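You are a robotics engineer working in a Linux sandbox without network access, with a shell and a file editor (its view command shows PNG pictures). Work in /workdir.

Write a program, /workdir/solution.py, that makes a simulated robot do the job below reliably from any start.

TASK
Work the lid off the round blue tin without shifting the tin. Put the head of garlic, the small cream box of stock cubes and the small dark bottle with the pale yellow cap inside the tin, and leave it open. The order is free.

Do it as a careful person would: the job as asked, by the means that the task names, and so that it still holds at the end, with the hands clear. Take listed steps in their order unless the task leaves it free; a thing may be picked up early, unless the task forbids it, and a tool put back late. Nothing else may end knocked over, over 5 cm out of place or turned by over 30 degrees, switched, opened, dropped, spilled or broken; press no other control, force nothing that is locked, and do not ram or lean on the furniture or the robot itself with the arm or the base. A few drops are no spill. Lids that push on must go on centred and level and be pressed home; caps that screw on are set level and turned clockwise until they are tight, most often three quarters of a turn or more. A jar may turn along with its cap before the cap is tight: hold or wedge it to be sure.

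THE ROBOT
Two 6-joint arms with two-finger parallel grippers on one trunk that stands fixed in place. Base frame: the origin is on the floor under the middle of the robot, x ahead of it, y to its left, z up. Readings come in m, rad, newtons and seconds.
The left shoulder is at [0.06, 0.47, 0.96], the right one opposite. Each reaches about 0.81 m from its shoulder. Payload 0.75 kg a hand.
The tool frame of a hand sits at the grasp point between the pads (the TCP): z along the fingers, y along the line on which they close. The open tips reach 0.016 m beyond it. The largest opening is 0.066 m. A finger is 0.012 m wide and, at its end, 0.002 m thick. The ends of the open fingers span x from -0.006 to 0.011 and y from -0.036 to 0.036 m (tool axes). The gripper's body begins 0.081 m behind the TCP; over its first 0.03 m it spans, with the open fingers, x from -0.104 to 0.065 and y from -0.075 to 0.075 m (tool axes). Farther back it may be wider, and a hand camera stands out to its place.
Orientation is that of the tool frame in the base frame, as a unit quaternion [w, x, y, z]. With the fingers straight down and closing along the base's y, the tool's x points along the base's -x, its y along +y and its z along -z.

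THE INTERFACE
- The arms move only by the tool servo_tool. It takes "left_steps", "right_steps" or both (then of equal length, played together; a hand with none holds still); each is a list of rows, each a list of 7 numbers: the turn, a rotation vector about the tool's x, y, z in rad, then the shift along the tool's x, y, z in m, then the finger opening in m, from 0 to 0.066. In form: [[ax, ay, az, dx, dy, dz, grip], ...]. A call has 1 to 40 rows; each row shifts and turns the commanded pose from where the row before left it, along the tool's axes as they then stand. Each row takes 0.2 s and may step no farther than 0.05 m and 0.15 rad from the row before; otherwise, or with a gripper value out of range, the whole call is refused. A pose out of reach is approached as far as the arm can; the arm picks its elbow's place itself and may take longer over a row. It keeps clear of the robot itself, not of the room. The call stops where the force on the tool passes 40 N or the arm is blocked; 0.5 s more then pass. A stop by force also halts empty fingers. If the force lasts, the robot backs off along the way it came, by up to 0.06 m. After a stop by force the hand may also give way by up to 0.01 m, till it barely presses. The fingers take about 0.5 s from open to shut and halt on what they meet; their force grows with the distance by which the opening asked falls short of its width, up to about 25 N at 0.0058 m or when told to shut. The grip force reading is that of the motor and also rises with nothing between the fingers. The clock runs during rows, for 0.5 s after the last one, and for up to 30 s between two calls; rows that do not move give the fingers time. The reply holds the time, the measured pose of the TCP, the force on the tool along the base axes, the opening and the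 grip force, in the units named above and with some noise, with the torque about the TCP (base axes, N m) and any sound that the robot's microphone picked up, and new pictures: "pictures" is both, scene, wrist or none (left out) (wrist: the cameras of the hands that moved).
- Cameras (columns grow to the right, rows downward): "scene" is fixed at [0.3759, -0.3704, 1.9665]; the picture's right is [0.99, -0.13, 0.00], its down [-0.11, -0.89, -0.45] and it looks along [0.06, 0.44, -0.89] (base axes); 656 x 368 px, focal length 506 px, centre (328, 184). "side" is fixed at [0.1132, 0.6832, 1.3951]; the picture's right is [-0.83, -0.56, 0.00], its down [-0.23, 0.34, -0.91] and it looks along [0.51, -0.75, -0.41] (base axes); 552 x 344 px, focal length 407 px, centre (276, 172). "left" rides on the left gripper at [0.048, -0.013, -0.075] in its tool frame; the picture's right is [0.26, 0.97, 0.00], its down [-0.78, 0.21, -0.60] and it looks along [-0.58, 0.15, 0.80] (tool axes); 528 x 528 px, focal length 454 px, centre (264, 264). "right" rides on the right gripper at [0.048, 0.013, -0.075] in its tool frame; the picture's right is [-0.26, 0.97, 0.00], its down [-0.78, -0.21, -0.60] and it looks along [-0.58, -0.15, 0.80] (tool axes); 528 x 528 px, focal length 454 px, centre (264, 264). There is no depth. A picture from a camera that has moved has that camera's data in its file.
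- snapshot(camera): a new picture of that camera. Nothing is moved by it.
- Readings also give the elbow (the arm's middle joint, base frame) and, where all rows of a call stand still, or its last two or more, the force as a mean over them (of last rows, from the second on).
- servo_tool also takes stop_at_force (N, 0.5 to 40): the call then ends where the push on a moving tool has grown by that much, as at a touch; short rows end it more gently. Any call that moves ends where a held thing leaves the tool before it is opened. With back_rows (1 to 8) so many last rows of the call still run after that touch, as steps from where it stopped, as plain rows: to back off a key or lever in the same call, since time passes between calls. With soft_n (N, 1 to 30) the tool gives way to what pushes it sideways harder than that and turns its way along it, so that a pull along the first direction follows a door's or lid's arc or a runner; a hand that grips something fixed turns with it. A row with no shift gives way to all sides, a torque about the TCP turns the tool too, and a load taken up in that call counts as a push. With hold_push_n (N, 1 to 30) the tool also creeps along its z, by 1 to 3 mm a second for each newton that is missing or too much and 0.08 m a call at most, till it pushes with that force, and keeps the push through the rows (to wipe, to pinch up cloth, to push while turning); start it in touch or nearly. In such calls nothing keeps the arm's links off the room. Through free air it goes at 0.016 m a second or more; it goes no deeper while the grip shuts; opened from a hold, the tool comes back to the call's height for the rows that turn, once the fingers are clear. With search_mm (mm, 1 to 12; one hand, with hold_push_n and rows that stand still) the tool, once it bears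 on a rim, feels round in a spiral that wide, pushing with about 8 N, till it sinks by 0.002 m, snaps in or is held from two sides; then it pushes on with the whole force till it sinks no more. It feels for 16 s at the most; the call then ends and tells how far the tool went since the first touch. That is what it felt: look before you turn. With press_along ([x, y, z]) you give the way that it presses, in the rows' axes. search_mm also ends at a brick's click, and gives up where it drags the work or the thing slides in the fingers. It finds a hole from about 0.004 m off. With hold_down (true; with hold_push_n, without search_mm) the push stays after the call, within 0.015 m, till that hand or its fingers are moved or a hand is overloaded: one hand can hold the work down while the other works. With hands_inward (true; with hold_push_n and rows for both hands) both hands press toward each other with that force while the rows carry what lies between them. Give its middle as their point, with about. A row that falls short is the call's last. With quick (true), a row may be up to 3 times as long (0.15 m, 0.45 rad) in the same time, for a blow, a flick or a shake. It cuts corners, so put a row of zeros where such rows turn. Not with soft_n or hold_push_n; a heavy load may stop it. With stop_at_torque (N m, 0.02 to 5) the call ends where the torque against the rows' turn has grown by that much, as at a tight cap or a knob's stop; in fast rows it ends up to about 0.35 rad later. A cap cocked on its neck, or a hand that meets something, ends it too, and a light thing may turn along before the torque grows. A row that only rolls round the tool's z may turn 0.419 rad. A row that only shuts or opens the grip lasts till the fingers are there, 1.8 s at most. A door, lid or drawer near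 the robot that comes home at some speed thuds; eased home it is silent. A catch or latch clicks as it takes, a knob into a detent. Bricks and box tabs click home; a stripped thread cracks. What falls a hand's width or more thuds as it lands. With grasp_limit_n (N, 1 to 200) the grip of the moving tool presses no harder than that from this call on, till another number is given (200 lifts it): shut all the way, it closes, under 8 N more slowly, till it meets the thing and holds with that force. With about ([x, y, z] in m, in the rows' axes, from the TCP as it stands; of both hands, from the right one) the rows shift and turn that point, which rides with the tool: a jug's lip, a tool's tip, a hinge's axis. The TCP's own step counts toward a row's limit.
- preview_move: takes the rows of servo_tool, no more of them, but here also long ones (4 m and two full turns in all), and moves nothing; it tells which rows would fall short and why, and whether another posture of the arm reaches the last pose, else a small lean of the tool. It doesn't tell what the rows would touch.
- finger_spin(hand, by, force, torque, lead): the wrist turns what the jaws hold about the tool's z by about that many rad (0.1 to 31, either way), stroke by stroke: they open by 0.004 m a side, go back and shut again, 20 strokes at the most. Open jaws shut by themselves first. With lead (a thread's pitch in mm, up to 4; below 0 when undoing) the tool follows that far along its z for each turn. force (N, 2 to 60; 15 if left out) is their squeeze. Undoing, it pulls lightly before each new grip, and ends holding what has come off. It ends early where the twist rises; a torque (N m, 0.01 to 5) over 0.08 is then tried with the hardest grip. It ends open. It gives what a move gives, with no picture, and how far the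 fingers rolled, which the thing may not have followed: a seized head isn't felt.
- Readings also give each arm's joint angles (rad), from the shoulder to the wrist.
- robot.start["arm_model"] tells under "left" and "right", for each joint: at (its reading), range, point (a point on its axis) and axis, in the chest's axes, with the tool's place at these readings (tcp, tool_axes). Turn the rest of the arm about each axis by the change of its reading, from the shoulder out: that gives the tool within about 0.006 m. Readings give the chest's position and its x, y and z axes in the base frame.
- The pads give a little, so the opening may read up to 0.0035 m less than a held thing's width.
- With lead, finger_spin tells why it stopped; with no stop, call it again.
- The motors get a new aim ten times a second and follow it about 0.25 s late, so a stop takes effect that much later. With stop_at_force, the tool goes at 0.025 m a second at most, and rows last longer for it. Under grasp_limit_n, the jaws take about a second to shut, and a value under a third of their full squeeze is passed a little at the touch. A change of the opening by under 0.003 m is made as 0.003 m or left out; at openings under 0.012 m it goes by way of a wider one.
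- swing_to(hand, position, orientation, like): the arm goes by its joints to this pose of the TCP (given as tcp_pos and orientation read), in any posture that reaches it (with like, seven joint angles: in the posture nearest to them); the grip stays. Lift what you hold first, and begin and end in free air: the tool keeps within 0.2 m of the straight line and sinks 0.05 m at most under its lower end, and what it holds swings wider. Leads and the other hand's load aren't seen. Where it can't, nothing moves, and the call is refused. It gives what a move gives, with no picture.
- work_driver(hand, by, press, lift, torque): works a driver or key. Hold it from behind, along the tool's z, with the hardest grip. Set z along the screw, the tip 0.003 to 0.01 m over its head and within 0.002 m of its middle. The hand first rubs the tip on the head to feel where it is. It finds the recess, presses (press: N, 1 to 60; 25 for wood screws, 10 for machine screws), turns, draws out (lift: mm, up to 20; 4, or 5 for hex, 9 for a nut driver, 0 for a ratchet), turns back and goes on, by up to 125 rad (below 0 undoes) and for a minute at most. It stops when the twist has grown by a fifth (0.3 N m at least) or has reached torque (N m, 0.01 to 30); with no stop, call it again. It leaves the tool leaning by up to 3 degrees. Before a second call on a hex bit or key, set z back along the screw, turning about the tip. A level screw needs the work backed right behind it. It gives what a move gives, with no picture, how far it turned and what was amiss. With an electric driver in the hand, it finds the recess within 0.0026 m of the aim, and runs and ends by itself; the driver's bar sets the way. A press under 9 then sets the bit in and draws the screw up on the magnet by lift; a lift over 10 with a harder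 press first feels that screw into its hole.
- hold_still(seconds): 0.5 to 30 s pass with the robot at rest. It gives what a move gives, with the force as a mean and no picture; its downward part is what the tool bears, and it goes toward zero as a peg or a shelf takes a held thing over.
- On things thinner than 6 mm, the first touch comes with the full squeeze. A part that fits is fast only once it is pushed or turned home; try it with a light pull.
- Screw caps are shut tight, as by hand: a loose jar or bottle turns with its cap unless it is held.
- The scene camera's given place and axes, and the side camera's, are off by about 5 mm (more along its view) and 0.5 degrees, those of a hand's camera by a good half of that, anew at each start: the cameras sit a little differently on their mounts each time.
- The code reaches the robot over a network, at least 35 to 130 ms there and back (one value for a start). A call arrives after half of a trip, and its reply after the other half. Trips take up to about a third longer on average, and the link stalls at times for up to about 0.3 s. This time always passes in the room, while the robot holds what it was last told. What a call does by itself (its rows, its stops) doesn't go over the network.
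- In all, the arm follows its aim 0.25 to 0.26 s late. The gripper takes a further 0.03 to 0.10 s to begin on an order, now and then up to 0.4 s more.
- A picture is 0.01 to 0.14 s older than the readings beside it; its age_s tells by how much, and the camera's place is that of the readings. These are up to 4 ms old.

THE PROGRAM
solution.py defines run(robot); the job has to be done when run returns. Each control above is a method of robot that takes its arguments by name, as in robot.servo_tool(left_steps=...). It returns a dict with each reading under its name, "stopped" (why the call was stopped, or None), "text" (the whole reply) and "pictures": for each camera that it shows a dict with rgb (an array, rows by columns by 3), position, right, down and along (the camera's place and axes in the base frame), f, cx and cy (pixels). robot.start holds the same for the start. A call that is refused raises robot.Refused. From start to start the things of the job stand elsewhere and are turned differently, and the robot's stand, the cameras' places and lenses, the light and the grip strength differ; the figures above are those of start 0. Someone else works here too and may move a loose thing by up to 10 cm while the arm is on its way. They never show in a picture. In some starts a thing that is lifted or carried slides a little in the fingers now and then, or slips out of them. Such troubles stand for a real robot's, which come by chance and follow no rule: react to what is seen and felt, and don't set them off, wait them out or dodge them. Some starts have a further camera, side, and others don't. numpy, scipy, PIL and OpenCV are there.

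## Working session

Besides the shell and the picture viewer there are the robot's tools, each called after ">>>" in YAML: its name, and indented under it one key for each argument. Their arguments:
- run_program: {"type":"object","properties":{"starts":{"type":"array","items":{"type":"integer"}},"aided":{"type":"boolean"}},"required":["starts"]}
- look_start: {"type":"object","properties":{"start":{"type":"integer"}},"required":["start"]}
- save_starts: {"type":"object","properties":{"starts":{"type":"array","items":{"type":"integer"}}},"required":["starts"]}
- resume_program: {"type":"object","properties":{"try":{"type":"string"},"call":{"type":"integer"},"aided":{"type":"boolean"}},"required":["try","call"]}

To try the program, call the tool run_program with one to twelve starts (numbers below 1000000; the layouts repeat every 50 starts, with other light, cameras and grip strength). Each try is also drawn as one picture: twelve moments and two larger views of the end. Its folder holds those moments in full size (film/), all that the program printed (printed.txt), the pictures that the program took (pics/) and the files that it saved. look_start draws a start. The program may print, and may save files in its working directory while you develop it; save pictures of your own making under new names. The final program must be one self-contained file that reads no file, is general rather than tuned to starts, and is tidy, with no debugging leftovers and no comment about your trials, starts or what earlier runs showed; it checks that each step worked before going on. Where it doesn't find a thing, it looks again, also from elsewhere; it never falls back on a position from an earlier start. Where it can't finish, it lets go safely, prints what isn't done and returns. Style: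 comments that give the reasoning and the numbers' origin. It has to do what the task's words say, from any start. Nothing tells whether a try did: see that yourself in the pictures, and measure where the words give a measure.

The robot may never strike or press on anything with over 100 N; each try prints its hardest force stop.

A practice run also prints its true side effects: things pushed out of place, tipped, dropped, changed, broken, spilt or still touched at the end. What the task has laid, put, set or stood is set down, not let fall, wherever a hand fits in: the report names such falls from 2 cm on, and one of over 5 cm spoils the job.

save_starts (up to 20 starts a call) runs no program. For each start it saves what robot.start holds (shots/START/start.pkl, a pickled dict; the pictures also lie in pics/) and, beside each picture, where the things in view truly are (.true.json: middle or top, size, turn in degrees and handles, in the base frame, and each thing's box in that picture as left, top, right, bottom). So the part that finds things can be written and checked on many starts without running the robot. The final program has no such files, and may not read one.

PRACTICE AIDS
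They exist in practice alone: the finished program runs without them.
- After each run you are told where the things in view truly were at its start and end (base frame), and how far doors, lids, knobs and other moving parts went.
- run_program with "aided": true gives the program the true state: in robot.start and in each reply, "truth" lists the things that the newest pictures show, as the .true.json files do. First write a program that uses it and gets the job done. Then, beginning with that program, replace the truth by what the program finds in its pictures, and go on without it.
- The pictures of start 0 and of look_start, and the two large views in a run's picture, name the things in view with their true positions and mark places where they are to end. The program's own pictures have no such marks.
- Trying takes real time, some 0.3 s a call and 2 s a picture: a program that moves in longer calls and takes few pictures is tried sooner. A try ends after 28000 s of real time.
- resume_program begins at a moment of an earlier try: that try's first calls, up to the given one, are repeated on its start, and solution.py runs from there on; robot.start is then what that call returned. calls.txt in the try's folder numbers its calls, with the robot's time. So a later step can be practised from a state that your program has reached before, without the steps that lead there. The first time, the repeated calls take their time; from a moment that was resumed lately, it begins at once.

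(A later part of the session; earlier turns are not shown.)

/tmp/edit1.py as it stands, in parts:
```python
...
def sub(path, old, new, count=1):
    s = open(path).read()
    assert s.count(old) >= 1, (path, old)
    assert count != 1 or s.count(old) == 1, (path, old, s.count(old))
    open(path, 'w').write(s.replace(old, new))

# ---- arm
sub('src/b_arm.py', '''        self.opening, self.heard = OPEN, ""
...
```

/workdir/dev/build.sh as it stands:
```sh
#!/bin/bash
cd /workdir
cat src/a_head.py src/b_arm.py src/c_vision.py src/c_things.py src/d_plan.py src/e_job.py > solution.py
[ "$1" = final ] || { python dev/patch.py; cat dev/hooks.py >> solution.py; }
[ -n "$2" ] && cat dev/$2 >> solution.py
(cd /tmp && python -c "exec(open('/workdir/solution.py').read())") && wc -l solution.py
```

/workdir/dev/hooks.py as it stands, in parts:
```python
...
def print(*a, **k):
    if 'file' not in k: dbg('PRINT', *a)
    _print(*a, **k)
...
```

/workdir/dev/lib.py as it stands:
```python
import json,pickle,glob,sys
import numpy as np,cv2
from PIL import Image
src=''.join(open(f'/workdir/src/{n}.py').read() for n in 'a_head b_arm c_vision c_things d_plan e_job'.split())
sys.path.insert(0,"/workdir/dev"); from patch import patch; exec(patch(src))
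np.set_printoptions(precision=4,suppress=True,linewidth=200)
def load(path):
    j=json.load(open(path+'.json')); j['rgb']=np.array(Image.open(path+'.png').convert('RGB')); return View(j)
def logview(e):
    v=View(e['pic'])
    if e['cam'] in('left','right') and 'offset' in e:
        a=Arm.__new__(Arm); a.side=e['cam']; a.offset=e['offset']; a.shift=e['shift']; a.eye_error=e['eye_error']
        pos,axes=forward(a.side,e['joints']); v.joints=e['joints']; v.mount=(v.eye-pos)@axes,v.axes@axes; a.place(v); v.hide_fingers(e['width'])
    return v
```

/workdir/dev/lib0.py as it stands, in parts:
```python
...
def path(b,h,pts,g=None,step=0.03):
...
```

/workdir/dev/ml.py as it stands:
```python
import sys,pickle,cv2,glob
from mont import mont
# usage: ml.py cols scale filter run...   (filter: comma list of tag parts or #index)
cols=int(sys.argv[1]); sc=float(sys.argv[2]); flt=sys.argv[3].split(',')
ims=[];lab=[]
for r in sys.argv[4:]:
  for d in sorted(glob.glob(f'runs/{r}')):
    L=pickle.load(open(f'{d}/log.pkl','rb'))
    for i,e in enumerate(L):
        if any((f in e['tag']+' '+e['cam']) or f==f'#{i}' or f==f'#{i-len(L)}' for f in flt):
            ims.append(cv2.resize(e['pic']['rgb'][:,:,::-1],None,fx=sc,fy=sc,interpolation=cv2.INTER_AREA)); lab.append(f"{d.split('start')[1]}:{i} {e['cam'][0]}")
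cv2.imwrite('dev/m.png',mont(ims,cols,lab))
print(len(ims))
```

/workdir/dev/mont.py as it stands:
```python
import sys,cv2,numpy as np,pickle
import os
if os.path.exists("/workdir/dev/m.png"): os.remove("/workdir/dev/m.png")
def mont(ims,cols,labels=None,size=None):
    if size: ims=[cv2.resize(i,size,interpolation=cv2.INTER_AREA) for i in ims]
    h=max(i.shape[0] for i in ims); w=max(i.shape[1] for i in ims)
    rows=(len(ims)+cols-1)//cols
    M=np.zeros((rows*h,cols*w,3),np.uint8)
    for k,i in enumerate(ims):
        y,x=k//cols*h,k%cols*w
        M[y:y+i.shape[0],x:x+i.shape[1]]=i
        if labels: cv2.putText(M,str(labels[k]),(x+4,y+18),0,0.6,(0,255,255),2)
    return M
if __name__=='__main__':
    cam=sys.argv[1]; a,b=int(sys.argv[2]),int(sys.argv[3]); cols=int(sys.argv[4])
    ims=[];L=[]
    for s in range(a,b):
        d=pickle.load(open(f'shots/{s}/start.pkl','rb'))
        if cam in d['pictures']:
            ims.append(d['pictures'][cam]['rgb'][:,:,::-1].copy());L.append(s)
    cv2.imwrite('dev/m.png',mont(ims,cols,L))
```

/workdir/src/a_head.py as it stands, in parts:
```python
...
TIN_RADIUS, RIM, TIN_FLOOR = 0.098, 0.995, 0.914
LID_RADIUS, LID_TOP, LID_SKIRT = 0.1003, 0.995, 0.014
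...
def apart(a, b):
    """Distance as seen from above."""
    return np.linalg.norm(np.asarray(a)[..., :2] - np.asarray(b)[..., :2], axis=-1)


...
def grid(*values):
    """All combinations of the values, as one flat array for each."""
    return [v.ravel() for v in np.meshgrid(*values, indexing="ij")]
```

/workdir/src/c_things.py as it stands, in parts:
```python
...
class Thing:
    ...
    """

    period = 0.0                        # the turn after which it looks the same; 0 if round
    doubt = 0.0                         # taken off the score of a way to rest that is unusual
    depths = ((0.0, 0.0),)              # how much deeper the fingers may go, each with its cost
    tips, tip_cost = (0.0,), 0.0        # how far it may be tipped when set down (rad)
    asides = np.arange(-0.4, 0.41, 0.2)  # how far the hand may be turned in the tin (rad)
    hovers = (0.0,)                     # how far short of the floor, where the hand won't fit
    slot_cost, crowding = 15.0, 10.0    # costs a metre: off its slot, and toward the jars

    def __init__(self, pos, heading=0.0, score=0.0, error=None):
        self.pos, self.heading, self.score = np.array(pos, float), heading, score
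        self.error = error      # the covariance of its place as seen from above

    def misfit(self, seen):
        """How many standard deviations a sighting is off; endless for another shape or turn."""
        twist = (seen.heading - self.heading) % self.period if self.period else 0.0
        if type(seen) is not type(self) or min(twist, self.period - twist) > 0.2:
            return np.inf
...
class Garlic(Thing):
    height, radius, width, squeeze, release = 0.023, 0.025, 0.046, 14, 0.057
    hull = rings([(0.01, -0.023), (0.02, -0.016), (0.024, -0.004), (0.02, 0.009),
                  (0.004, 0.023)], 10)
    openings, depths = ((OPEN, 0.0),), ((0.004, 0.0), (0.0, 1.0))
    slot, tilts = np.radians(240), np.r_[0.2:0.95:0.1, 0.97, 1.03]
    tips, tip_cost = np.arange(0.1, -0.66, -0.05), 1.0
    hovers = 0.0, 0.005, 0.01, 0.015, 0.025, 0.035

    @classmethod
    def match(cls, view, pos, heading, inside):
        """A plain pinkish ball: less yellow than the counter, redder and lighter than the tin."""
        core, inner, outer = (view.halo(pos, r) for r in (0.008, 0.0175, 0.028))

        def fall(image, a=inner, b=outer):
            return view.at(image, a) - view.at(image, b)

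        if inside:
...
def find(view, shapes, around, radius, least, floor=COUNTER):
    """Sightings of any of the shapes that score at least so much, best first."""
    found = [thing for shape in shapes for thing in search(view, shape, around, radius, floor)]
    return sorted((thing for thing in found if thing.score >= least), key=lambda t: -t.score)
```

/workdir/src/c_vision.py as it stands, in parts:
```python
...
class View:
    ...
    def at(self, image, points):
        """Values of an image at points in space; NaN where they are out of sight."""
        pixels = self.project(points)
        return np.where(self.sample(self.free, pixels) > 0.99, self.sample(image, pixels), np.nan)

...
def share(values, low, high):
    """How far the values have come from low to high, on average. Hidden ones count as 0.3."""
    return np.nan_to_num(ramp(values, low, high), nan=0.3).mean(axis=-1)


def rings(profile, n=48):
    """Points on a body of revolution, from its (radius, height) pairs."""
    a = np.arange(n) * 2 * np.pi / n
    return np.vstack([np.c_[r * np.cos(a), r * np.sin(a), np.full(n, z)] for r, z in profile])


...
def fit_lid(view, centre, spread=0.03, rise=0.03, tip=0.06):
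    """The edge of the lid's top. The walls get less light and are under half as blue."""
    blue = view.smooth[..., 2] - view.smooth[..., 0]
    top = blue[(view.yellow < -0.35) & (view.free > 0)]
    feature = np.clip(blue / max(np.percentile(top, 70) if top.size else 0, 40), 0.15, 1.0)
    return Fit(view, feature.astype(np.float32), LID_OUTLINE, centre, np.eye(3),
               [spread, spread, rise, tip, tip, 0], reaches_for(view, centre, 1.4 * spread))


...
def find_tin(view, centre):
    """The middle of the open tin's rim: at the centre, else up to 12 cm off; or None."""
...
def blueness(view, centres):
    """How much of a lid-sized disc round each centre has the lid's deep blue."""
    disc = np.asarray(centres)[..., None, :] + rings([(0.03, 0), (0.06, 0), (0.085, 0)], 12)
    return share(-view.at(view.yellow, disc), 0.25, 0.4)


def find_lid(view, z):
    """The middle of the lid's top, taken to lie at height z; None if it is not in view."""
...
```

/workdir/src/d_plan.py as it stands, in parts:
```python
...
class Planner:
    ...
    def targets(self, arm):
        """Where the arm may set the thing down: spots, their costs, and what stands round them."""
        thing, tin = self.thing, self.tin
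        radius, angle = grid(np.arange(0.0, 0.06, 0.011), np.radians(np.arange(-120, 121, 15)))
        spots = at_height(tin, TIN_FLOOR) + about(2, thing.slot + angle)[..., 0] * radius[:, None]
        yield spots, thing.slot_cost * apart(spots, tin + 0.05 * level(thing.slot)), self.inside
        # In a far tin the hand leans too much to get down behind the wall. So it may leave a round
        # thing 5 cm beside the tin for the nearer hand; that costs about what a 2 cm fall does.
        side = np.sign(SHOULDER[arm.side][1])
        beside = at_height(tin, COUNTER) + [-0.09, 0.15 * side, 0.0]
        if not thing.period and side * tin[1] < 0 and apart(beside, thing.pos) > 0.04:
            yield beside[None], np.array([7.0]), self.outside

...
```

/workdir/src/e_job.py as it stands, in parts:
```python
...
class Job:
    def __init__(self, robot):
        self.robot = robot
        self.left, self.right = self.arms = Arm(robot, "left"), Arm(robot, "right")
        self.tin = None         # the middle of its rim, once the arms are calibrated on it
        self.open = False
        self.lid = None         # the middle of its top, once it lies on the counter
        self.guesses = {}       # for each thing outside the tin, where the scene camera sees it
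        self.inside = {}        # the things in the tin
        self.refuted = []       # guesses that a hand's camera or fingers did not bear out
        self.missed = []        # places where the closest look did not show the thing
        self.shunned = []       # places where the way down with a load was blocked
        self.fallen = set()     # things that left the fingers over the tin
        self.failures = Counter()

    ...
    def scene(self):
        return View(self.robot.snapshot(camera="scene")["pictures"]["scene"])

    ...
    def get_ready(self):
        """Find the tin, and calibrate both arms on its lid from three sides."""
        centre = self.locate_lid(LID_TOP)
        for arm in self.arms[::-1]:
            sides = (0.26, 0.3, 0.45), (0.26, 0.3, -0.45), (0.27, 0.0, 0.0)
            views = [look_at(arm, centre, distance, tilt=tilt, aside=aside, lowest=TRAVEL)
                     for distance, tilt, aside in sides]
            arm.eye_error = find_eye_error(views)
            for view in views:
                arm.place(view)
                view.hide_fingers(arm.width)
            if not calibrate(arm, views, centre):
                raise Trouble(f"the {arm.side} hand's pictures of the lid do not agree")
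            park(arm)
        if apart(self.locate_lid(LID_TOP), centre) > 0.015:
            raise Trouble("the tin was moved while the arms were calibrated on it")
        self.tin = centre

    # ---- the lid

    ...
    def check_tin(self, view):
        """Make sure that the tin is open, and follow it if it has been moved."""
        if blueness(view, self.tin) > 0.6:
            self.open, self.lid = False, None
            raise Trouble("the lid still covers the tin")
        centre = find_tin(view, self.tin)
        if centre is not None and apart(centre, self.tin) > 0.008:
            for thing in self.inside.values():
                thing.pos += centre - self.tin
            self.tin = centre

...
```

```bash
cd /workdir && awk '/PICK head/,/INSIDE head/' runs/035_start532/dbg.txt | sed 's/np.float64//g' | cut -c1-130; echo; grep -h "PICK\|GOT\|PUT\|DOWN\|PRINT\|INSIDE\|STOP\| tin " runs/035_start508/dbg.txt | sed 's/np.float64//g' | cut -c1-130; echo; for d in runs/035*; do echo -n "${d#*start} "; grep -h DOWN $d/dbg.txt | sed 's/np.float64//g' | awk '{printf "%s%s ", $3, $4}'; echo; done
```

```text
[140] PICK head of garlic right cost 0.9 gap 12.0 open 66.0 err [ 4.4 -3.9 -0. ]
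[145]   go r [ 300.5 -289.1  996.4] tilt 28 err [-1.2 -4.  -2.3] [-1.1 -0.7 -0.3] trim [0. 0. 0.] w 0.066
[145]   see 20 Garlic 0.02 [(0.86, [4.0, -5.7])]
[146]   grip r 0.066 0.066
[149]   go r [ 332.2 -255.4  936.3] tilt 29 err [ 1.6  1.3 -0.6] [ 0.  -0.2  0. ] trim [-1.2 -4.  -2.3] w 0.066
[151]   grip r 0.0 0.044
[151] GOT head of garlic err [ 3.7 -3.5 -0. ] w 0.044
[154]   go r [ 332.2 -255.4 1048.3] tilt 29 err [ 2.1  2.9 -0.1] [ 0.  -0.3  0. ] trim [-1.2 -4.  -2.3] w 0.044
[156]   go r [ 404.3    4.9 1062.7] tilt 26 err [ 3.4  3.6 -3.7] [-0.4 -0.4  0. ] trim [-1.2 -4.  -2.3] w 0.044
[157]   go r [ 404.3    4.9 1062.7] tilt 26 err [-2.   1.5 -3. ] [-0.1  0.2  0.2] trim [ 2.3 -0.4 -5.9] w 0.044
[158]   go r [ 404.3    4.9 1039.7] tilt 23 err [-1.9  1.1 -0.6] [0.  0.4 0. ] trim [ 2.3 -0.4 -5.9] w 0.044
[160]   go r [ 404.3    4.9 1014.7] tilt 20 err [-0.9  0.4  2.5] [ 0.4 -0.1  0.2] trim [ 2.3 -0.4 -5.9] w 0.044
[161]   go r [404.3   4.9 994.7] tilt 18 err [ 2.2 -1.6 -0.8] [-0.  -0.1 -0.1] trim [ 2.3 -0.4 -5.9] w 0.044
[163]   go r [404.3   4.9 994.7] tilt 18 err [-2.2  1.4 -0.8] [-0.3  0.2  0. ] trim [ 4.4 -2.  -6.8] w 0.044
[164]   go r [404.3   4.9 994.7] tilt 18 err [-0.6 -0.4  0.5] [ 0.1 -0.1 -0. ] trim [ 2.3 -0.6 -7.5] w 0.044
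[165]   cr r [404.3   4.9 990.7] err [-0.2 -1.9 -3.6]
[166]   cr r [404.3   4.9 982.7] err [ 0.2 -1.3  1.3]
[167]   cr r [404.3   4.9 978.7] err [-0.1 -1.7 -2.6]
[168]   cr r [404.3   4.9 970.7] err [ 0.6 -1.1  0.6]
[169]   cr r [404.3   4.9 966.7] err [ 0.4 -2.1 -2. ]
[170]   cr r [404.3   4.9 958.7] err [ 0.  -1.1  3.8]
[171]   cr r [404.3   4.9 954.7] err [ 0.4 -1.4  6.6]
[172]   cr r [404.3   4.9 950.7] err [1.6 0.6 9.8]
[172] DOWN 5.8 (0.0,) ('foot', (19.0), 'tilt', 13) w 0.044
[173]   go r [405.9   5.5 960.5] tilt 16 err [ 0.3  0.5 -0.7] [ 0.1 -0.2  0.4] trim [ 2.3 -0.6 -7.5] w 0.044
[175]   grip r 0.057 0.0563
[177]   go r [ 404.3    4.9 1062.7] tilt 26 err [-0.4  0.4 -1.1] [-0.3  0.1 -0.1] trim [ 2.3 -0.6 -7.5] w 0.057
[177] PUT head of garlic [-31.1 -31.1 -58. ]
[178]   grip r 0.066 0.066
[180]   go r [ 344.1  -56.4 1128.4] tilt 16 err [-3.3  3.2 -0.8] [-0.3  0.1  0.2] trim [ 2.3 -0.6 -7.5] w 0.066
[180]   see 22 Garlic 0.075 [(0.81, [1.3, -1.3]), (0.62, [12.2, 80.2]), (0.53, [34.1, 49.8])]
[180] INSIDE head of garlic 0.81 true-planned [-1.9 -1.9  0. ] tilt 0

[85] DOWN 2.9 ()  w 0.0192
[94]   tin 17 0.98 [-24.8  10.8   0. ] blue 0.0
[103] PICK box of stock cubes left cost 0.6 gap 27.0 open 58.0 err [-2.4  0.9 -0. ]
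[107] PRINT Trouble with the box of stock cubes: the box of stock cubes is no longer where it was seen.
[111]   tin 21 0.98 [-1.5  0.6  0. ] blue 0.0
[197] PICK box of stock cubes left cost 0.6 gap 27.0 open 58.0 err [-3.9  0.2 -0. ]
[209] GOT box of stock cubes err [-4.4  1.5 -0. ] w 0.0291
[226] DOWN 14.0 (0.0,) ('foot', (19.0), 'tilt', 2) w 0.0291
[231] PUT box of stock cubes [-21.2  25.3 -56. ]
[234] INSIDE box of stock cubes 0.49 true-planned [ 4.   0.9 -0. ] tilt 0
[237]   tin 36 0.98 [-6.9  2.   0. ] blue 0.0
[246] PICK head of garlic right cost 2.0 gap 15.2 open 66.0 err [-0.6  0.5  0. ]
[256] GOT head of garlic err [-2.3 -0.2 -1. ] w 0.0444
[275] DOWN 0.6 (0.0,) ('foot', (14.0), 'tilt', 12) w 0.0444
[281] PUT head of garlic [ 53.1 -14.2 -58. ]
[284] INSIDE head of garlic 0.79 true-planned [ -5.3 -10.6   0. ] tilt 0
[288]   tin 42 0.98 [-7.   1.9  0. ] blue 0.0
[294] PICK small bottle left cost 0.0 gap 91.2 open 48.0 err [-4.7  4.3 -0. ]
[302] GOT small bottle err [-6.7  2.8 -0. ] w 0.021
[320] DOWN -0.2 (0.003,) ('foot', (0.0), 'tilt', 0) w 0.021
[325] PUT small bottle [ 38.9  38.9 -26. ]
[329] INSIDE small bottle 0.77 true-planned [ 4.9 -4.7 -0. ] tilt 0
[332] PRINT Done.

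502 2.4() 2.1(0.003,) -3.0(0.003,) 0.4(0.003,) 
508 2.9() 14.0(0.0,) 0.6(0.0,) -0.2(0.003,) 
511 3.0() -3.7(0.0,) -1.9(0.003,) -0.0(0.003,) 
521 2.4() -1.3(0.003,) 0.1(0.003,) 1.5(0.0,) -1.1(0.003,) 
524 6.7() 0.8(0.003,) -5.1(0.003,) 1.8(0.003,) 
529 2.6() -1.2(0.003,) 8.2(0.0,) 0.7(0.003,) 
530 4.0() -2.2(0.003,) -0.8(0.003,) 1.5(0.003,) -1.1(0.003,) 
532 3.7() -1.7(0.003,) 5.8(0.0,) 0.3(0.003,) 
536 5.3() -1.1(0.003,) 0.2(0.003,) -0.7(0.003,) -1.2(0.003,) 
539 0.7() -4.3(0.0,) -1.5(0.003,) 0.6(0.003,) 
580 6.2() -1.2(0.003,) -1.5(0.003,) -1.2(0.003,) -1.2(0.003,) 
586 4.5() -2.9(0.003,) 1.0(0.003,) -1.6(0.003,) 2.3(0.003,) 
```

```bash
cd /workdir && grep -v "  cr \|  grip" runs/035_start508/dbg.txt | sed 's/np.float64//g' | cut -c1-170 | grep -v "  go " | head -60; python dev/ml.py 4 0.6 '#0,#7,#8,#9,#10,#11,#12,#17,#21,#22,#23,#24' 035_start508
```

```text
[37] READY [558.2 -29.9 995. ] scene err [18.2 -9.9 -0. ] [((0.68), array([0.4, 0.3, 0.6, 0.9, 1.6, 2.6]), array([ 19. , -14.4,   5.1])), ((1.0), array([-1.7,  0.2,  0.6,
[40]   see 14 Box 0.5 [(0.74, [-27.1, 11.1]), (0.7, [131.5, -480.1]), (0.54, [110.8, -501.8])]
[40]   see 14 Garlic 0.5 [(1.0, [-28.1, 14.8]), (0.58, [31.5, 408.5]), (0.5, [47.9, 380.5])]
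[40]   see 14 Bottle 0.5 [(0.49, [-30.0, 11.0]), (0.22, [-499.2, 59.8]), (0.22, [-135.2, -615.7])]
[45] SPOT [ 40. 480. -85.]
[48]   see 16 Knob 0.03 [(0.67, [-0.1, 0.6])]
[62] HEARD ['heard: pop']
[85] DOWN 2.9 ()  w 0.0192
[94]   tin 17 0.98 [-24.8  10.8   0. ] blue 0.0
[94]   see 17 Box 0.5 [(0.72, [-27.2, 11.1]), (0.7, [131.5, -480.1]), (0.55, [110.9, -501.8])]
[94]   see 17 Garlic 0.5 [(1.0, [-28.0, 14.8]), (0.57, [31.7, 408.2]), (0.54, [47.8, 380.5])]
[94]   see 17 Bottle 0.5 [(0.49, [-29.9, 10.9]), (0.23, [-499.3, 59.8]), (0.16, [-471.2, 42.3])]
[101]   see 18 Box 0.12 [(1.0, [-1.5, -0.2]), (0.46, [-2.3, -33.1]), (0.38, [29.3, -11.5])]
[103]   see 19 Box 0.12 [(1.0, [-2.8, 1.2]), (0.45, [28.0, -6.0]), (0.39, [-6.1, -29.3])]
[103] PICK box of stock cubes left cost 0.6 gap 27.0 open 58.0 err [-2.4  0.9 -0. ]
[107]   see 20 Box 0.02 [(0.97, [17.5, -25.5])]
[107] PRINT Trouble with the box of stock cubes: the box of stock cubes is no longer where it was seen.
[111]   tin 21 0.98 [-1.5  0.6  0. ] blue 0.0
[111]   see 21 Box 0.5 [(0.7, [187.5, -554.1]), (0.55, [166.9, -575.8]), (0.45, [216.8, -567.4])]
[111]   see 21 FlatBox 0.5 [(0.44, [187.6, -578.1]), (0.38, [209.6, -540.8]), (0.28, [216.0, -578.8])]
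[111]   see 21 TallBox 0.5 [(0.34, [178.2, -540.7]), (0.3, [307.0, -592.8]), (0.29, [202.6, -550.6])]
[111]   see 21 Garlic 0.5 [(1.0, [-28.1, 14.6]), (0.49, [-9.8, 454.6]), (0.42, [192.4, -106.0])]
[111]   see 21 Bottle 0.5 [(0.5, [-30.1, 10.8]), (0.22, [-135.2, -615.6]), (0.22, [-499.1, 59.6])]
[122]   see 22 Box 0.12 [(0.44, [256.1, -476.5]), (0.42, [251.9, -593.4]), (0.42, [252.0, -530.3])]
[122]   see 22 FlatBox 0.12 [(0.35, [263.1, -473.0]), (0.23, [283.8, -589.3]), (0.23, [281.7, -549.1])]
[122]   see 22 TallBox 0.12 [(0.4, [232.6, -483.7]), (0.38, [236.2, -515.0]), (0.38, [249.6, -457.4])]
[129]   see 23 Box 0.12 [(0.29, [77.9, -593.4]), (0.25, [72.6, -564.3]), (0.22, [98.0, -538.9])]
[129]   see 23 FlatBox 0.12 [(0.28, [105.6, -613.0]), (0.19, [118.2, -580.7]), (0.17, [156.6, -544.9])]
[129]   see 23 TallBox 0.12 [(0.1, [81.4, -503.6]), (0.09, [83.6, -603.2]), (0.09, [172.7, -667.9])]
[137]   see 24 Box 0.12 [(0.46, [247.5, -617.9]), (0.39, [237.5, -495.0]), (0.35, [239.6, -557.4])]
[137]   see 24 FlatBox 0.12 [(0.36, [77.9, -643.9]), (0.29, [281.6, -556.0]), (0.26, [271.5, -525.8])]
[137]   see 24 TallBox 0.12 [(0.36, [223.5, -494.7]), (0.36, [222.4, -631.5]), (0.3, [216.3, -601.8])]
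[139]   see 25 Box 0.12 [(0.57, [247.0, -467.5]), (0.43, [247.0, -598.6]), (0.43, [257.0, -637.9])]
[139]   see 25 FlatBox 0.12 [(0.35, [263.4, -455.5]), (0.3, [272.3, -486.1]), (0.27, [134.3, -594.9])]
[139]   see 25 TallBox 0.12 [(0.45, [219.0, -484.1]), (0.41, [237.1, -455.0]), (0.31, [221.5, -515.0])]
[144]   see 26 Box 0.5 [(0.4, [256.7, 134.4]), (0.35, [264.0, -44.4]), (0.33, [180.5, 202.0])]
[144]   see 26 FlatBox 0.5 [(0.26, [191.8, 185.7]), (0.23, [241.9, 169.5]), (0.21, [186.4, 114.0])]
[144]   see 26 TallBox 0.5 [(0.53, [260.8, 143.5]), (0.52, [254.4, -21.6]), (0.31, [232.9, 135.5])]
[153]   see 27 Box 0.5 [(1.0, [-3.5, -0.9]), (0.48, [186.1, -286.6]), (0.36, [-1.0, 30.6])]
[153]   see 27 FlatBox 0.5 [(0.52, [10.9, -0.5]), (0.34, [209.9, -316.8]), (0.23, [243.1, -19.6])]
[153]   see 27 TallBox 0.5 [(0.64, [191.1, -205.1]), (0.53, [-14.0, -6.9]), (0.51, [255.7, -60.9])]
[161]   see 28 Box 0.5 [(0.63, [176.3, -230.1]), (0.42, [179.3, -317.4]), (0.34, [-20.5, -420.5])]
[161]   see 28 FlatBox 0.5 [(0.39, [206.0, -332.7]), (0.28, [4.7, -448.6]), (0.23, [105.7, -460.3])]
[161]   see 28 TallBox 0.5 [(0.62, [182.5, -214.6]), (0.42, [190.5, -290.5]), (0.42, [153.2, -291.9])]
[172]   see 29 Box 0.5 [(0.55, [209.3, -350.6]), (0.49, [-40.8, -462.8]), (0.44, [203.4, -320.2])]
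[172]   see 29 FlatBox 0.5 [(0.3, [-10.1, -442.3]), (0.29, [204.6, -311.3]), (0.28, [122.9, -598.3])]
[172]   see 29 TallBox 0.5 [(0.48, [179.0, -356.4]), (0.4, [187.7, -293.0]), (0.31, [-41.0, -487.3])]
[181]   see 30 Box 0.5 [(0.69, [213.8, -336.1]), (0.6, [180.7, -297.5]), (0.53, [178.3, -83.1])]
[181]   see 30 FlatBox 0.5 [(0.36, [211.1, -61.4]), (0.23, [-21.9, -476.0]), (0.22, [161.5, -348.5])]
[181]   see 30 TallBox 0.5 [(0.53, [177.9, -343.0]), (0.46, [139.6, -115.3]), (0.33, [260.0, 100.9])]
[195]   see 31 Box 0.12 [(1.0, [-3.0, -0.5]), (0.35, [-6.3, -30.9]), (0.31, [-0.5, 29.1])]
[195]   see 31 FlatBox 0.12 [(0.49, [7.4, -7.7]), (0.28, [-18.1, -3.3]), (0.25, [1.7, -33.9])]
[195]   see 31 TallBox 0.12 [(0.56, [-9.3, 1.2]), (0.51, [-21.1, 17.1]), (0.12, [57.6, 98.9])]
[197]   see 32 Box 0.12 [(1.0, [-4.6, 0.5]), (0.37, [-33.4, 8.2]), (0.36, [-8.4, -28.6])]
[197]   see 32 FlatBox 0.12 [(0.47, [8.9, -1.6]), (0.32, [-15.4, 1.1]), (0.31, [2.6, -26.0])]
[197]   see 32 TallBox 0.12 [(0.58, [-22.2, 8.5]), (0.27, [-6.4, -12.8]), (0.18, [-66.7, 94.3])]
[197] PICK box of stock cubes left cost 0.6 gap 27.0 open 58.0 err [-3.9  0.2 -0. ]
[202]   see 33 Box 0.02 [(1.0, [-5.5, 1.6])]
[209] GOT box of stock cubes err [-4.4  1.5 -0. ] w 0.0291
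[226] DOWN 14.0 (0.0,) ('foot', (19.0), 'tilt', 2) w 0.0291
12
```

View /workdir/dev/m.png

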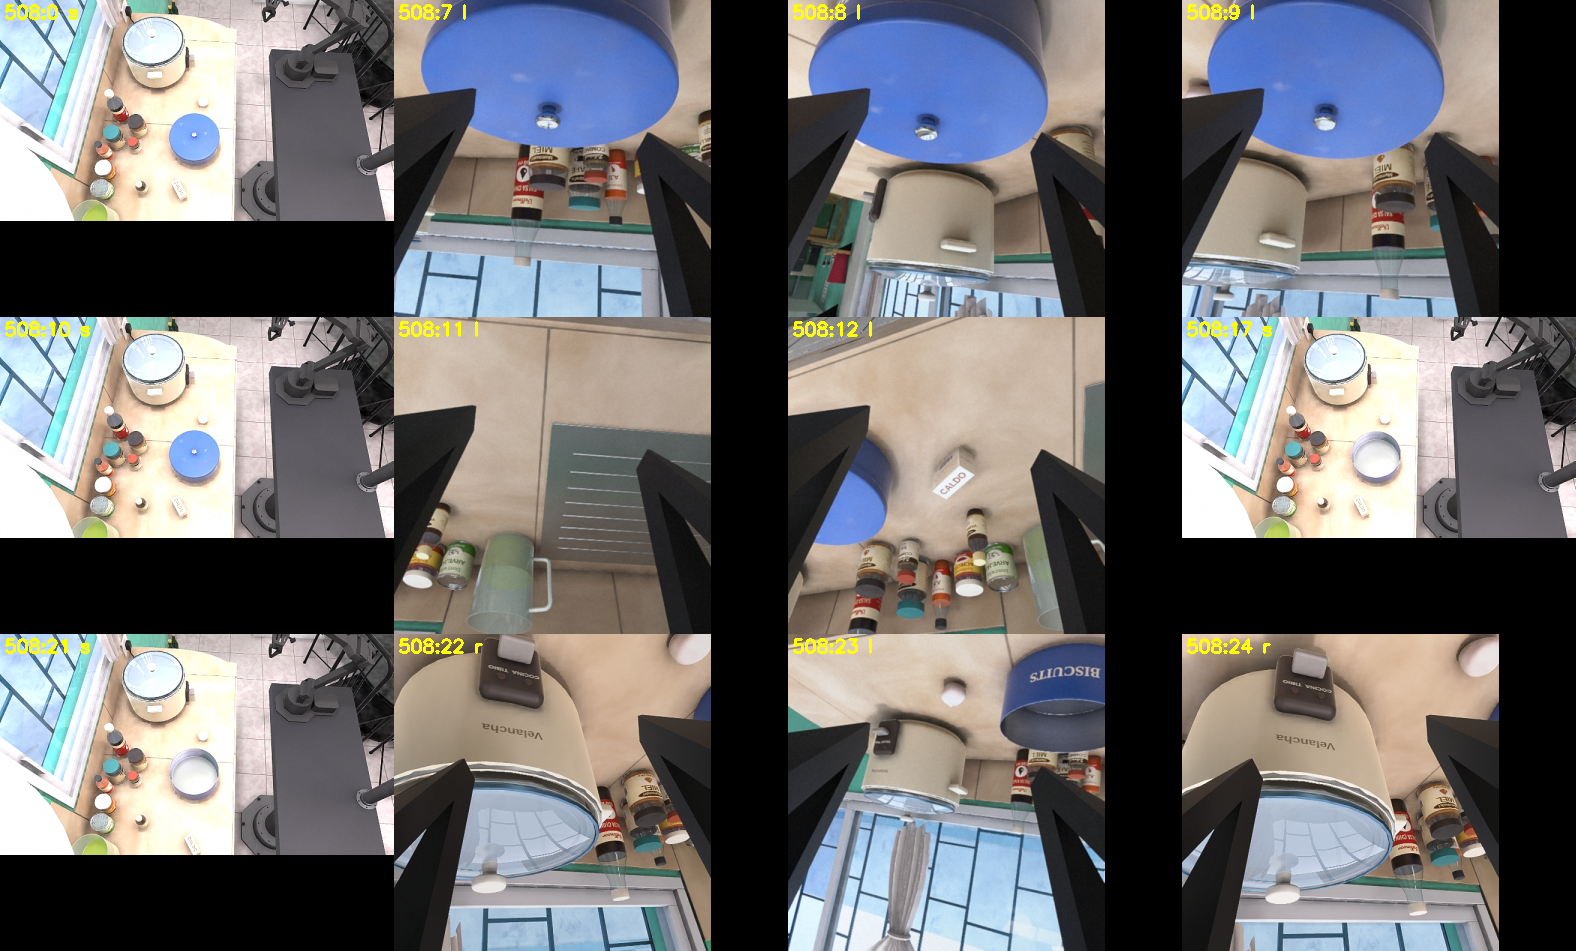

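```bash
cd /workdir && cat > dev/t40.py <<'E'
# colour of the lid in all first scene pictures
from lib import *
import os
rows=[]
for d in sorted(glob.glob('runs/*_start*'))+sorted(glob.glob('shots/*')):
    p=d+'/pics/000_scene'
    if not os.path.exists(p+'.png'): continue
    key=d.split('start')[-1].split('/')[-1]
    if key in [r[0] for r in rows]: continue
    v=load(p)
    x,y=grid(np.arange(0.25,0.85,0.01),np.arange(-0.7,0.8,0.01)); c=np.c_[x,y,np.full(len(x),LID_TOP)]
    disc=c[:,None]+rings([(0.03,0),(0.06,0),(0.085,0)],12)
    b=np.nan_to_num(-v.at(v.yellow,disc)).mean(1); k=b.argmax()
    far=apart(c,c[k])>0.2
    rgb=[np.nanmedian(v.at(np.ascontiguousarray(v.smooth[...,i]),disc[k])) for i in range(3)]
    w=np.nan_to_num(-v.at(v.warm,disc)).mean(1)
    rows.append((key,b[k],b[far].max(),w[k],w[far].max(),np.round(rgb),blueness(v,c).max(),c[k][:2].round(2)))
rows.sort(key=lambda r:r[1])
print(len(rows))
for r in rows[:14]+rows[-3:]: print(r[0],*[f'{x:.2f}' for x in r[1:5]],r[5],f'{r[6]:.2f}',r[7])
print('max other',max(r[2] for r in rows),max(r[4] for r in rows),'min warm',min(r[3] for r in rows))
E
python dev/t40.py
```

```text
136
508 0.35 0.04 0.62 0.18 [133. 177. 254.] 0.64 [ 0.54 -0.02]
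119 0.37 0.06 0.49 0.09 [106. 119. 174.] 0.77 [0.45 0.04]
64 0.38 0.06 0.55 0.12 [110. 131. 193.] 0.79 [ 0.44 -0.04]
1 0.38 0.00 0.67 0.02 [ 94. 131. 199.] 0.91 [0.44 0.08]
580 0.39 0.03 0.58 0.16 [143. 169. 254.] 0.85 [0.49 0.04]
38 0.39 0.01 0.57 0.04 [116. 140. 207.] 0.88 [ 0.45 -0.02]
9 0.39 0.01 0.67 0.04 [ 92. 126. 192.] 0.92 [ 0.45 -0.08]
4 0.40 0.01 0.60 0.02 [111. 136. 206.] 0.92 [0.45 0.08]
221 0.40 0.02 0.59 0.05 [107. 130. 197.] 0.90 [0.56 0.09]
108 0.40 0.04 0.66 0.15 [128. 166. 254.] 0.87 [ 0.55 -0.03]
16 0.40 0.00 0.59 0.00 [ 92. 114. 176.] 0.92 [0.44 0.01]
403 0.40 0.07 0.60 0.18 [100. 124. 191.] 0.90 [ 0.5  -0.08]
50 0.40 0.07 0.59 0.12 [123. 152. 233.] 0.93 [0.49 0.02]
105 0.40 0.06 0.59 0.11 [100. 120. 184.] 0.89 [ 0.45 -0.08]
171 0.51 0.13 0.85 0.24 [ 82. 119. 201.] 1.00 [0.54 0.07]
15 0.53 0.13 0.87 0.47 [ 72. 103. 181.] 1.00 [0.44 0.08]
308 0.53 0.14 0.92 0.31 [ 72. 110. 190.] 1.00 [ 0.53 -0.03]
max other 0.13616493 0.47022915 min warm 0.48724353
```

```bash
cd /workdir && cat > dev/t41.py <<'E'
from lib import *
import os,re
def bl(v,c,lo,hi):
    disc=np.asarray(c)[...,None,:]+rings([(0.03,0),(0.06,0),(0.085,0)],12); return share(-v.at(v.yellow,disc),lo,hi)
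rows=[]
for d in sorted(glob.glob('runs/0[23]*_start*')):
    ps=sorted(glob.glob(d+'/pics/*_scene.png'))
    if len(ps)<7: continue
    v0=load(ps[0][:-4]); v1=load(ps[-1][:-4])
    x,y=grid(np.arange(0.25,0.85,0.01),np.arange(-0.7,0.8,0.01)); c=np.c_[x,y,np.full(len(x),LID_TOP)]
    s=bl(v0,c,.15,.3); m=c[s>s.max()-.02].mean(0)
    old=find_lid(v0,LID_TOP); new=fit_lid(v0,m,spread=.02,rise=0,tip=0)
    rows.append((d[5:],s.max(),s[apart(c,m)>.2].max(),bl(v1,new.pos,.15,.3),bl(v1,new.pos,.25,.4),new.quality,-1 if old is None else 1000*apart(old,new.pos)))
a=np.array([r[1:] for r in rows]); print(len(rows)); print('min',a.min(0)); print('max',a.max(0))
for r in sorted(rows,key=lambda r:-r[3])[:5]: print(r[0],np.round(r[1:],2))
for r in sorted(rows,key=lambda r:r[5])[:5]: print(r[0],np.round(r[1:],2))
E
python dev/t41.py
```

```text
84
min [ 0.8611  0.1083  0.      0.      0.5811 -1.    ]
max [1.     0.3129 0.0072 0.     1.     2.7069]
032_start25 [1.   0.3  0.01 0.   1.   0.03]
032_start23 [0.92 0.3  0.   0.   0.87 0.  ]
020_start111 [1.  0.3 0.  0.  1.  0. ]
035_start536 [1.   0.3  0.   0.   0.99 0.38]
028_start308 [1.  0.3 0.  0.  1.  0. ]
023_start209 [1.   0.3  0.   0.   0.58 0.31]
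032_start23 [0.92 0.3  0.   0.   0.87 0.  ]
031_start259 [0.86 0.3  0.   0.   0.9  0.13]
024_start259 [0.86 0.3  0.   0.   0.9  0.13]
033_start39 [1.   0.3  0.   0.   0.9  0.09]
```

```bash
cd /workdir && cat > /tmp/edit42.py <<'E'
exec(open('/tmp/edit1.py').read().split('# ---- arm')[0])
V='src/c_vision.py'; J='src/e_job.py'; T='src/c_things.py'; P='src/d_plan.py'
sub(V, '''    """How much of a lid-sized disc round each centre has the lid's deep blue."""''',
 '''    """How much of a lid-sized disc round each centre has the lid's blue. Its tint is 0.35 even
    where the picture is washed out, and no other patch of that size has over 0.15."""''')
sub(V, 'share(-view.at(view.yellow, disc), 0.25, 0.4)', 'share(-view.at(view.yellow, disc), 0.15, 0.3)')
sub(V, '(view.yellow < -0.35) & (view.free > 0)', '(view.yellow < -0.3) & (view.free > 0)')
sub(J, '''        self.open = False
        self.lid = None ''', '''        self.watched = False    # whether that middle is the scene camera's rather than a hand's
        self.open = False
        self.lid = None ''')
sub(J, '''        self.tin = centre

    # ---- the lid''', '''        self.tin, self.watched = centre, find_lid(self.scene(), LID_TOP) is not None

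    # ---- the lid''')
sub(J, '''        """Make sure that the tin is open, and follow it if it has been moved."""''',
 '''        """Make sure that the tin is open, and follow it if it has been moved. Only the camera
        that found it can tell, as two cameras may disagree by 2 to 3 cm."""''')
sub(J, '''        centre = find_tin(view, self.tin)
''', '''        centre = find_tin(view, self.tin) if self.watched else None
''')
sub(T, '''    slot_cost, crowding = 15.0, 10.0    # costs a metre: off its slot, and toward the jars
''', '''    slot_cost, crowding = 15.0, 10.0    # costs a metre: off its slot, and toward the jars
    detour = np.inf                     # what it costs to hand it on to the other arm
''')
sub(T, '''    hovers = 0.0, 0.005, 0.01, 0.015, 0.025, 0.035
''', '''    hovers = 0.0, 0.005, 0.01, 0.015, 0.025, 0.035
    detour = 4.0    # about as much as letting go 1.5 cm above the floor in a tight spot
''')
sub(P, '''        # In a far tin the hand leans too much to get down behind the wall. So it may leave a round
        # thing 5 cm beside the tin for the nearer hand; that costs about what a 2 cm fall does.
''', '''        # In a far tin the hand leans too much to get down behind the wall. So it may leave the
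        # thing for the nearer hand, 5 cm clear of the tin and no nearer to the counter's edge.
''')
sub(P, '''        if not thing.period and side * tin[1] < 0 and apart(beside, thing.pos) > 0.04:
            yield beside[None], np.array([7.0]), self.outside''', '''        if side * tin[1] < 0 and apart(beside, thing.pos) > 0.04:
            yield beside[None], np.array([thing.detour]), self.outside''')
E
python /tmp/edit42.py; awk 'length>100' src/*.py; python dev/t26.py n 0 | cut -d'|' -f1,3 | awk '{printf "%s\n",$0}' | grep -v " r44@-120\| r55@ -75\| r44@ -75"; dev/build.sh hooks
```

```text
 0 | l  0.9+ 2.1 t40 g 12, 10 h 0, 1 r44@ -60 
 3 | r  1.1+ 2.5 t11 g 13,  8 h 0, 1 r44@-135 
 6 | r  1.1+ 1.5 t11 g 13, 12 h 0, 2 r55@-120 
 8 | r  1.5+ 8.8 t34 g 15,  3 h10,12 r44@-135 
 9 | r  1.0+ 1.4 t11 g 13, 12 h 0, 2 r55@-120 
10 | r  0.8+ 3.0 t34 g 12,  7 h 0, 2 r44@-135 
13 | r  0.8+ 4.1 t34 g 12, 54 h 0, 0 r175@-121 
19 | r  0.9+ 4.1 t34 g 12, 54 h 0, 0 r175@-121 
21 | r  0.8+ 4.1 t34 g 12, 54 h 0, 0 r175@-121 
25 | r  0.8+ 4.1 t34 g 12, 54 h 0, 0 r175@-121 
29 | r  0.8+ 4.1 t34 g 12, 54 h 0, 0 r175@-121 
30 | r  0.8+ 4.1 t34 g 12, 53 h 0, 0 r175@-121 
32 | r  0.8+ 4.1 t34 g 12, 54 h 0, 0 r175@-121 
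36 | r  0.8+ 4.1 t34 g 12, 53 h 0, 0 r175@-121 
37 | r  0.8+ 4.1 t34 g 12, 54 h 0, 0 r175@-121 
39 | r  1.1+ 2.6 t23 g 12,  8 h 0, 2 r44@-135 
1772 solution.py
```

```bash
cd /workdir && sed -i 's/    detour = 4.0    # about/    detour = 5.0    # about/' src/c_things.py && grep -n "detour" src/*.py && dev/build.sh hooks
```

```text
src/c_things.py:43:    detour = np.inf                     # what it costs to hand it on to the other arm
src/c_things.py:97:    detour = 5.0    # about as much as letting go 1.5 cm above the floor in a tight spot
src/d_plan.py:142:            yield beside[None], np.array([thing.detour]), self.outside
1772 solution.py
```

>>> save_starts:
  starts: [620,621,622,623,624,625,626,627,628,629,630,631,632,633,634,635,636,637,638,639]

```text
shots/620: start.pkl, pics/000_scene.true.json, pics/000_right.true.json, pics/000_left.true.json, pics/000_side.true.json
shots/621: start.pkl, pics/000_scene.true.json, pics/000_right.true.json, pics/000_left.true.json, pics/000_side.true.json
shots/622: start.pkl, pics/000_scene.true.json, pics/000_right.true.json, pics/000_left.true.json, pics/000_side.true.json
shots/623: start.pkl, pics/000_scene.true.json, pics/000_right.true.json, pics/000_left.true.json, pics/000_side.true.json
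shots/624: start.pkl, pics/000_scene.true.json, pics/000_right.true.json, pics/000_left.true.json, pics/000_side.true.json
shots/625: start.pkl, pics/000_scene.true.json, pics/000_right.true.json, pics/000_left.true.json, pics/000_side.true.json
shots/626: start.pkl, pics/000_scene.true.json, pics/000_right.true.json, pics/000_left.true.json, pics/000_side.true.json
shots/627: start.pkl, pics/000_scene.true.json, pics/000_right.true.json, pics/000_left.true.json, pics/000_side.true.json
shots/628: start.pkl, pics/000_scene.true.json, pics/000_right.true.json, pics/000_left.true.json, pics/000_side.true.json
shots/629: start.pkl, pics/000_scene.true.json, pics/000_right.true.json, pics/000_left.true.json, pics/000_side.true.json
shots/630: start.pkl, pics/000_scene.true.json, pics/000_right.true.json, pics/000_left.true.json, pics/000_side.true.json
shots/631: start.pkl, pics/000_scene.true.json, pics/000_right.true.json, pics/000_left.true.json, pics/000_side.true.json
shots/632: start.pkl, pics/000_scene.true.json, pics/000_right.true.json, pics/000_left.true.json, pics/000_side.true.json
shots/633: start.pkl, pics/000_scene.true.json, pics/000_right.true.json, pics/000_left.true.json, pics/000_side.true.json
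shots/634: start.pkl, pics/000_scene.true.json, pics/000_right.true.json, pics/000_left.true.json, pics/000_side.true.json
shots/635: start.pkl, pics/000_scene.true.json, pics/000_right.true.json, pics/000_left.true.json, pics/000_side.true.json
shots/636: start.pkl, pics/000_scene.true.json, pics/000_right.true.json, pics/000_left.true.json, pics/000_side.true.json
shots/637: start.pkl, pics/000_scene.true.json, pics/000_right.true.json, pics/000_left.true.json, pics/000_side.true.json
shots/638: start.pkl, pics/000_scene.true.json, pics/000_right.true.json, pics/000_left.true.json, pics/000_side.true.json
shots/639: start.pkl, pics/000_scene.true.json, pics/000_right.true.json, pics/000_left.true.json, pics/000_side.true.json
```

>>> save_starts:
  starts: [600,601,602,603,604,605,606,607,608,609,610,611,612,613,614,615,616,617,618,619]

```text
shots/600: start.pkl, pics/000_scene.true.json, pics/000_right.true.json, pics/000_left.true.json, pics/000_side.true.json
shots/601: start.pkl, pics/000_scene.true.json, pics/000_right.true.json, pics/000_left.true.json, pics/000_side.true.json
shots/602: start.pkl, pics/000_scene.true.json, pics/000_right.true.json, pics/000_left.true.json, pics/000_side.true.json
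shots/603: start.pkl, pics/000_scene.true.json, pics/000_right.true.json, pics/000_left.true.json, pics/000_side.true.json
shots/604: start.pkl, pics/000_scene.true.json, pics/000_right.true.json, pics/000_left.true.json, pics/000_side.true.json
shots/605: start.pkl, pics/000_scene.true.json, pics/000_right.true.json, pics/000_left.true.json, pics/000_side.true.json
shots/606: start.pkl, pics/000_scene.true.json, pics/000_right.true.json, pics/000_left.true.json, pics/000_side.true.json
shots/607: start.pkl, pics/000_scene.true.json, pics/000_right.true.json, pics/000_left.true.json, pics/000_side.true.json
shots/608: start.pkl, pics/000_scene.true.json, pics/000_right.true.json, pics/000_left.true.json, pics/000_side.true.json
shots/609: start.pkl, pics/000_scene.true.json, pics/000_right.true.json, pics/000_left.true.json, pics/000_side.true.json
shots/610: start.pkl, pics/000_scene.true.json, pics/000_right.true.json, pics/000_left.true.json, pics/000_side.true.json
shots/611: start.pkl, pics/000_scene.true.json, pics/000_right.true.json, pics/000_left.true.json, pics/000_side.true.json
shots/612: start.pkl, pics/000_scene.true.json, pics/000_right.true.json, pics/000_left.true.json, pics/000_side.true.json
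shots/613: start.pkl, pics/000_scene.true.json, pics/000_right.true.json, pics/000_left.true.json, pics/000_side.true.json
shots/614: start.pkl, pics/000_scene.true.json, pics/000_right.true.json, pics/000_left.true.json, pics/000_side.true.json
shots/615: start.pkl, pics/000_scene.true.json, pics/000_right.true.json, pics/000_left.true.json, pics/000_side.true.json
shots/616: start.pkl, pics/000_scene.true.json, pics/000_right.true.json, pics/000_left.true.json, pics/000_side.true.json
shots/617: start.pkl, pics/000_scene.true.json, pics/000_right.true.json, pics/000_left.true.json, pics/000_side.true.json
shots/618: start.pkl, pics/000_scene.true.json, pics/000_right.true.json, pics/000_left.true.json, pics/000_side.true.json
shots/619: start.pkl, pics/000_scene.true.json, pics/000_right.true.json, pics/000_left.true.json, pics/000_side.true.json
```

>>> save_starts:
  starts: [670,671,672,673,674,675,676,677,678,679,680,681,682,683,684,685,686,687,688,689]

```text
shots/670: start.pkl, pics/000_scene.true.json, pics/000_right.true.json, pics/000_left.true.json, pics/000_side.true.json
shots/671: start.pkl, pics/000_scene.true.json, pics/000_right.true.json, pics/000_left.true.json, pics/000_side.true.json
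shots/672: start.pkl, pics/000_scene.true.json, pics/000_right.true.json, pics/000_left.true.json, pics/000_side.true.json
shots/673: start.pkl, pics/000_scene.true.json, pics/000_right.true.json, pics/000_left.true.json, pics/000_side.true.json
shots/674: start.pkl, pics/000_scene.true.json, pics/000_right.true.json, pics/000_left.true.json, pics/000_side.true.json
shots/675: start.pkl, pics/000_scene.true.json, pics/000_right.true.json, pics/000_left.true.json, pics/000_side.true.json
shots/676: start.pkl, pics/000_scene.true.json, pics/000_right.true.json, pics/000_left.true.json, pics/000_side.true.json
shots/677: start.pkl, pics/000_scene.true.json, pics/000_right.true.json, pics/000_left.true.json, pics/000_side.true.json
shots/678: start.pkl, pics/000_scene.true.json, pics/000_right.true.json, pics/000_left.true.json, pics/000_side.true.json
shots/679: start.pkl, pics/000_scene.true.json, pics/000_right.true.json, pics/000_left.true.json, pics/000_side.true.json
shots/680: start.pkl, pics/000_scene.true.json, pics/000_right.true.json, pics/000_left.true.json, pics/000_side.true.json
shots/681: start.pkl, pics/000_scene.true.json, pics/000_right.true.json, pics/000_left.true.json, pics/000_side.true.json
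shots/682: start.pkl, pics/000_scene.true.json, pics/000_right.true.json, pics/000_left.true.json, pics/000_side.true.json
shots/683: start.pkl, pics/000_scene.true.json, pics/000_right.true.json, pics/000_left.true.json, pics/000_side.true.json
shots/684: start.pkl, pics/000_scene.true.json, pics/000_right.true.json, pics/000_left.true.json, pics/000_side.true.json
shots/685: start.pkl, pics/000_scene.true.json, pics/000_right.true.json, pics/000_left.true.json, pics/000_side.true.json
shots/686: start.pkl, pics/000_scene.true.json, pics/000_right.true.json, pics/000_left.true.json, pics/000_side.true.json
shots/687: start.pkl, pics/000_scene.true.json, pics/000_right.true.json, pics/000_left.true.json, pics/000_side.true.json
shots/688: start.pkl, pics/000_scene.true.json, pics/000_right.true.json, pics/000_left.true.json, pics/000_side.true.json
shots/689: start.pkl, pics/000_scene.true.json, pics/000_right.true.json, pics/000_left.true.json, pics/000_side.true.json
```

```bash
cd /workdir && cat > dev/t42.py <<'E'
# scene-level finding on saved starts
from lib import *
LAY=json.load(open('dev/layouts.json')); errs=[]
for s in sys.argv[1:]:
    v=load(f'shots/{s}/pics/000_scene'); l=LAY[str(int(s)%50)]
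    c=find_lid(v,LID_TOP)
    if c is None: print(s,'NO LID'); continue
    e=(c[:2]-l['tin']); errs.append(np.hypot(*e)); o=[]
    for cls,k in ((Box,'box'),(Garlic,'gar'),(Bottle,'bot')):
        f=[t for t in find(v,[cls],c,0.5,least=0.4) if apart(t.pos,c)>TIN_RADIUS+.008]
        r=[i for i,t in enumerate(f) if apart(t.pos,np.array(l[k][:2])+e)<.025]
        if not r or r[0]>0: o.append(f"{k} rank {r[:1]} {[round(float(t.score),2) for t in f]}")
    if o or errs[-1]>.02: print(s,(e*1000).round(),*o,sep=' | ')
print('lid err max',max(errs),'median',np.median(errs))
E
(python dev/t42.py $(seq 600 629) > /tmp/a.txt &  python dev/t42.py $(seq 630 639) $(seq 670 689) > /tmp/b.txt; wait); cat /tmp/a.txt /tmp/b.txt
```

```text
lid err max 0.018966074170067564 median 0.007593953722252606
689 | [3. 1.] | bot rank [1] [0.94, 0.57, 0.52]
lid err max 0.01647358276119686 median 0.005745557741906701
```

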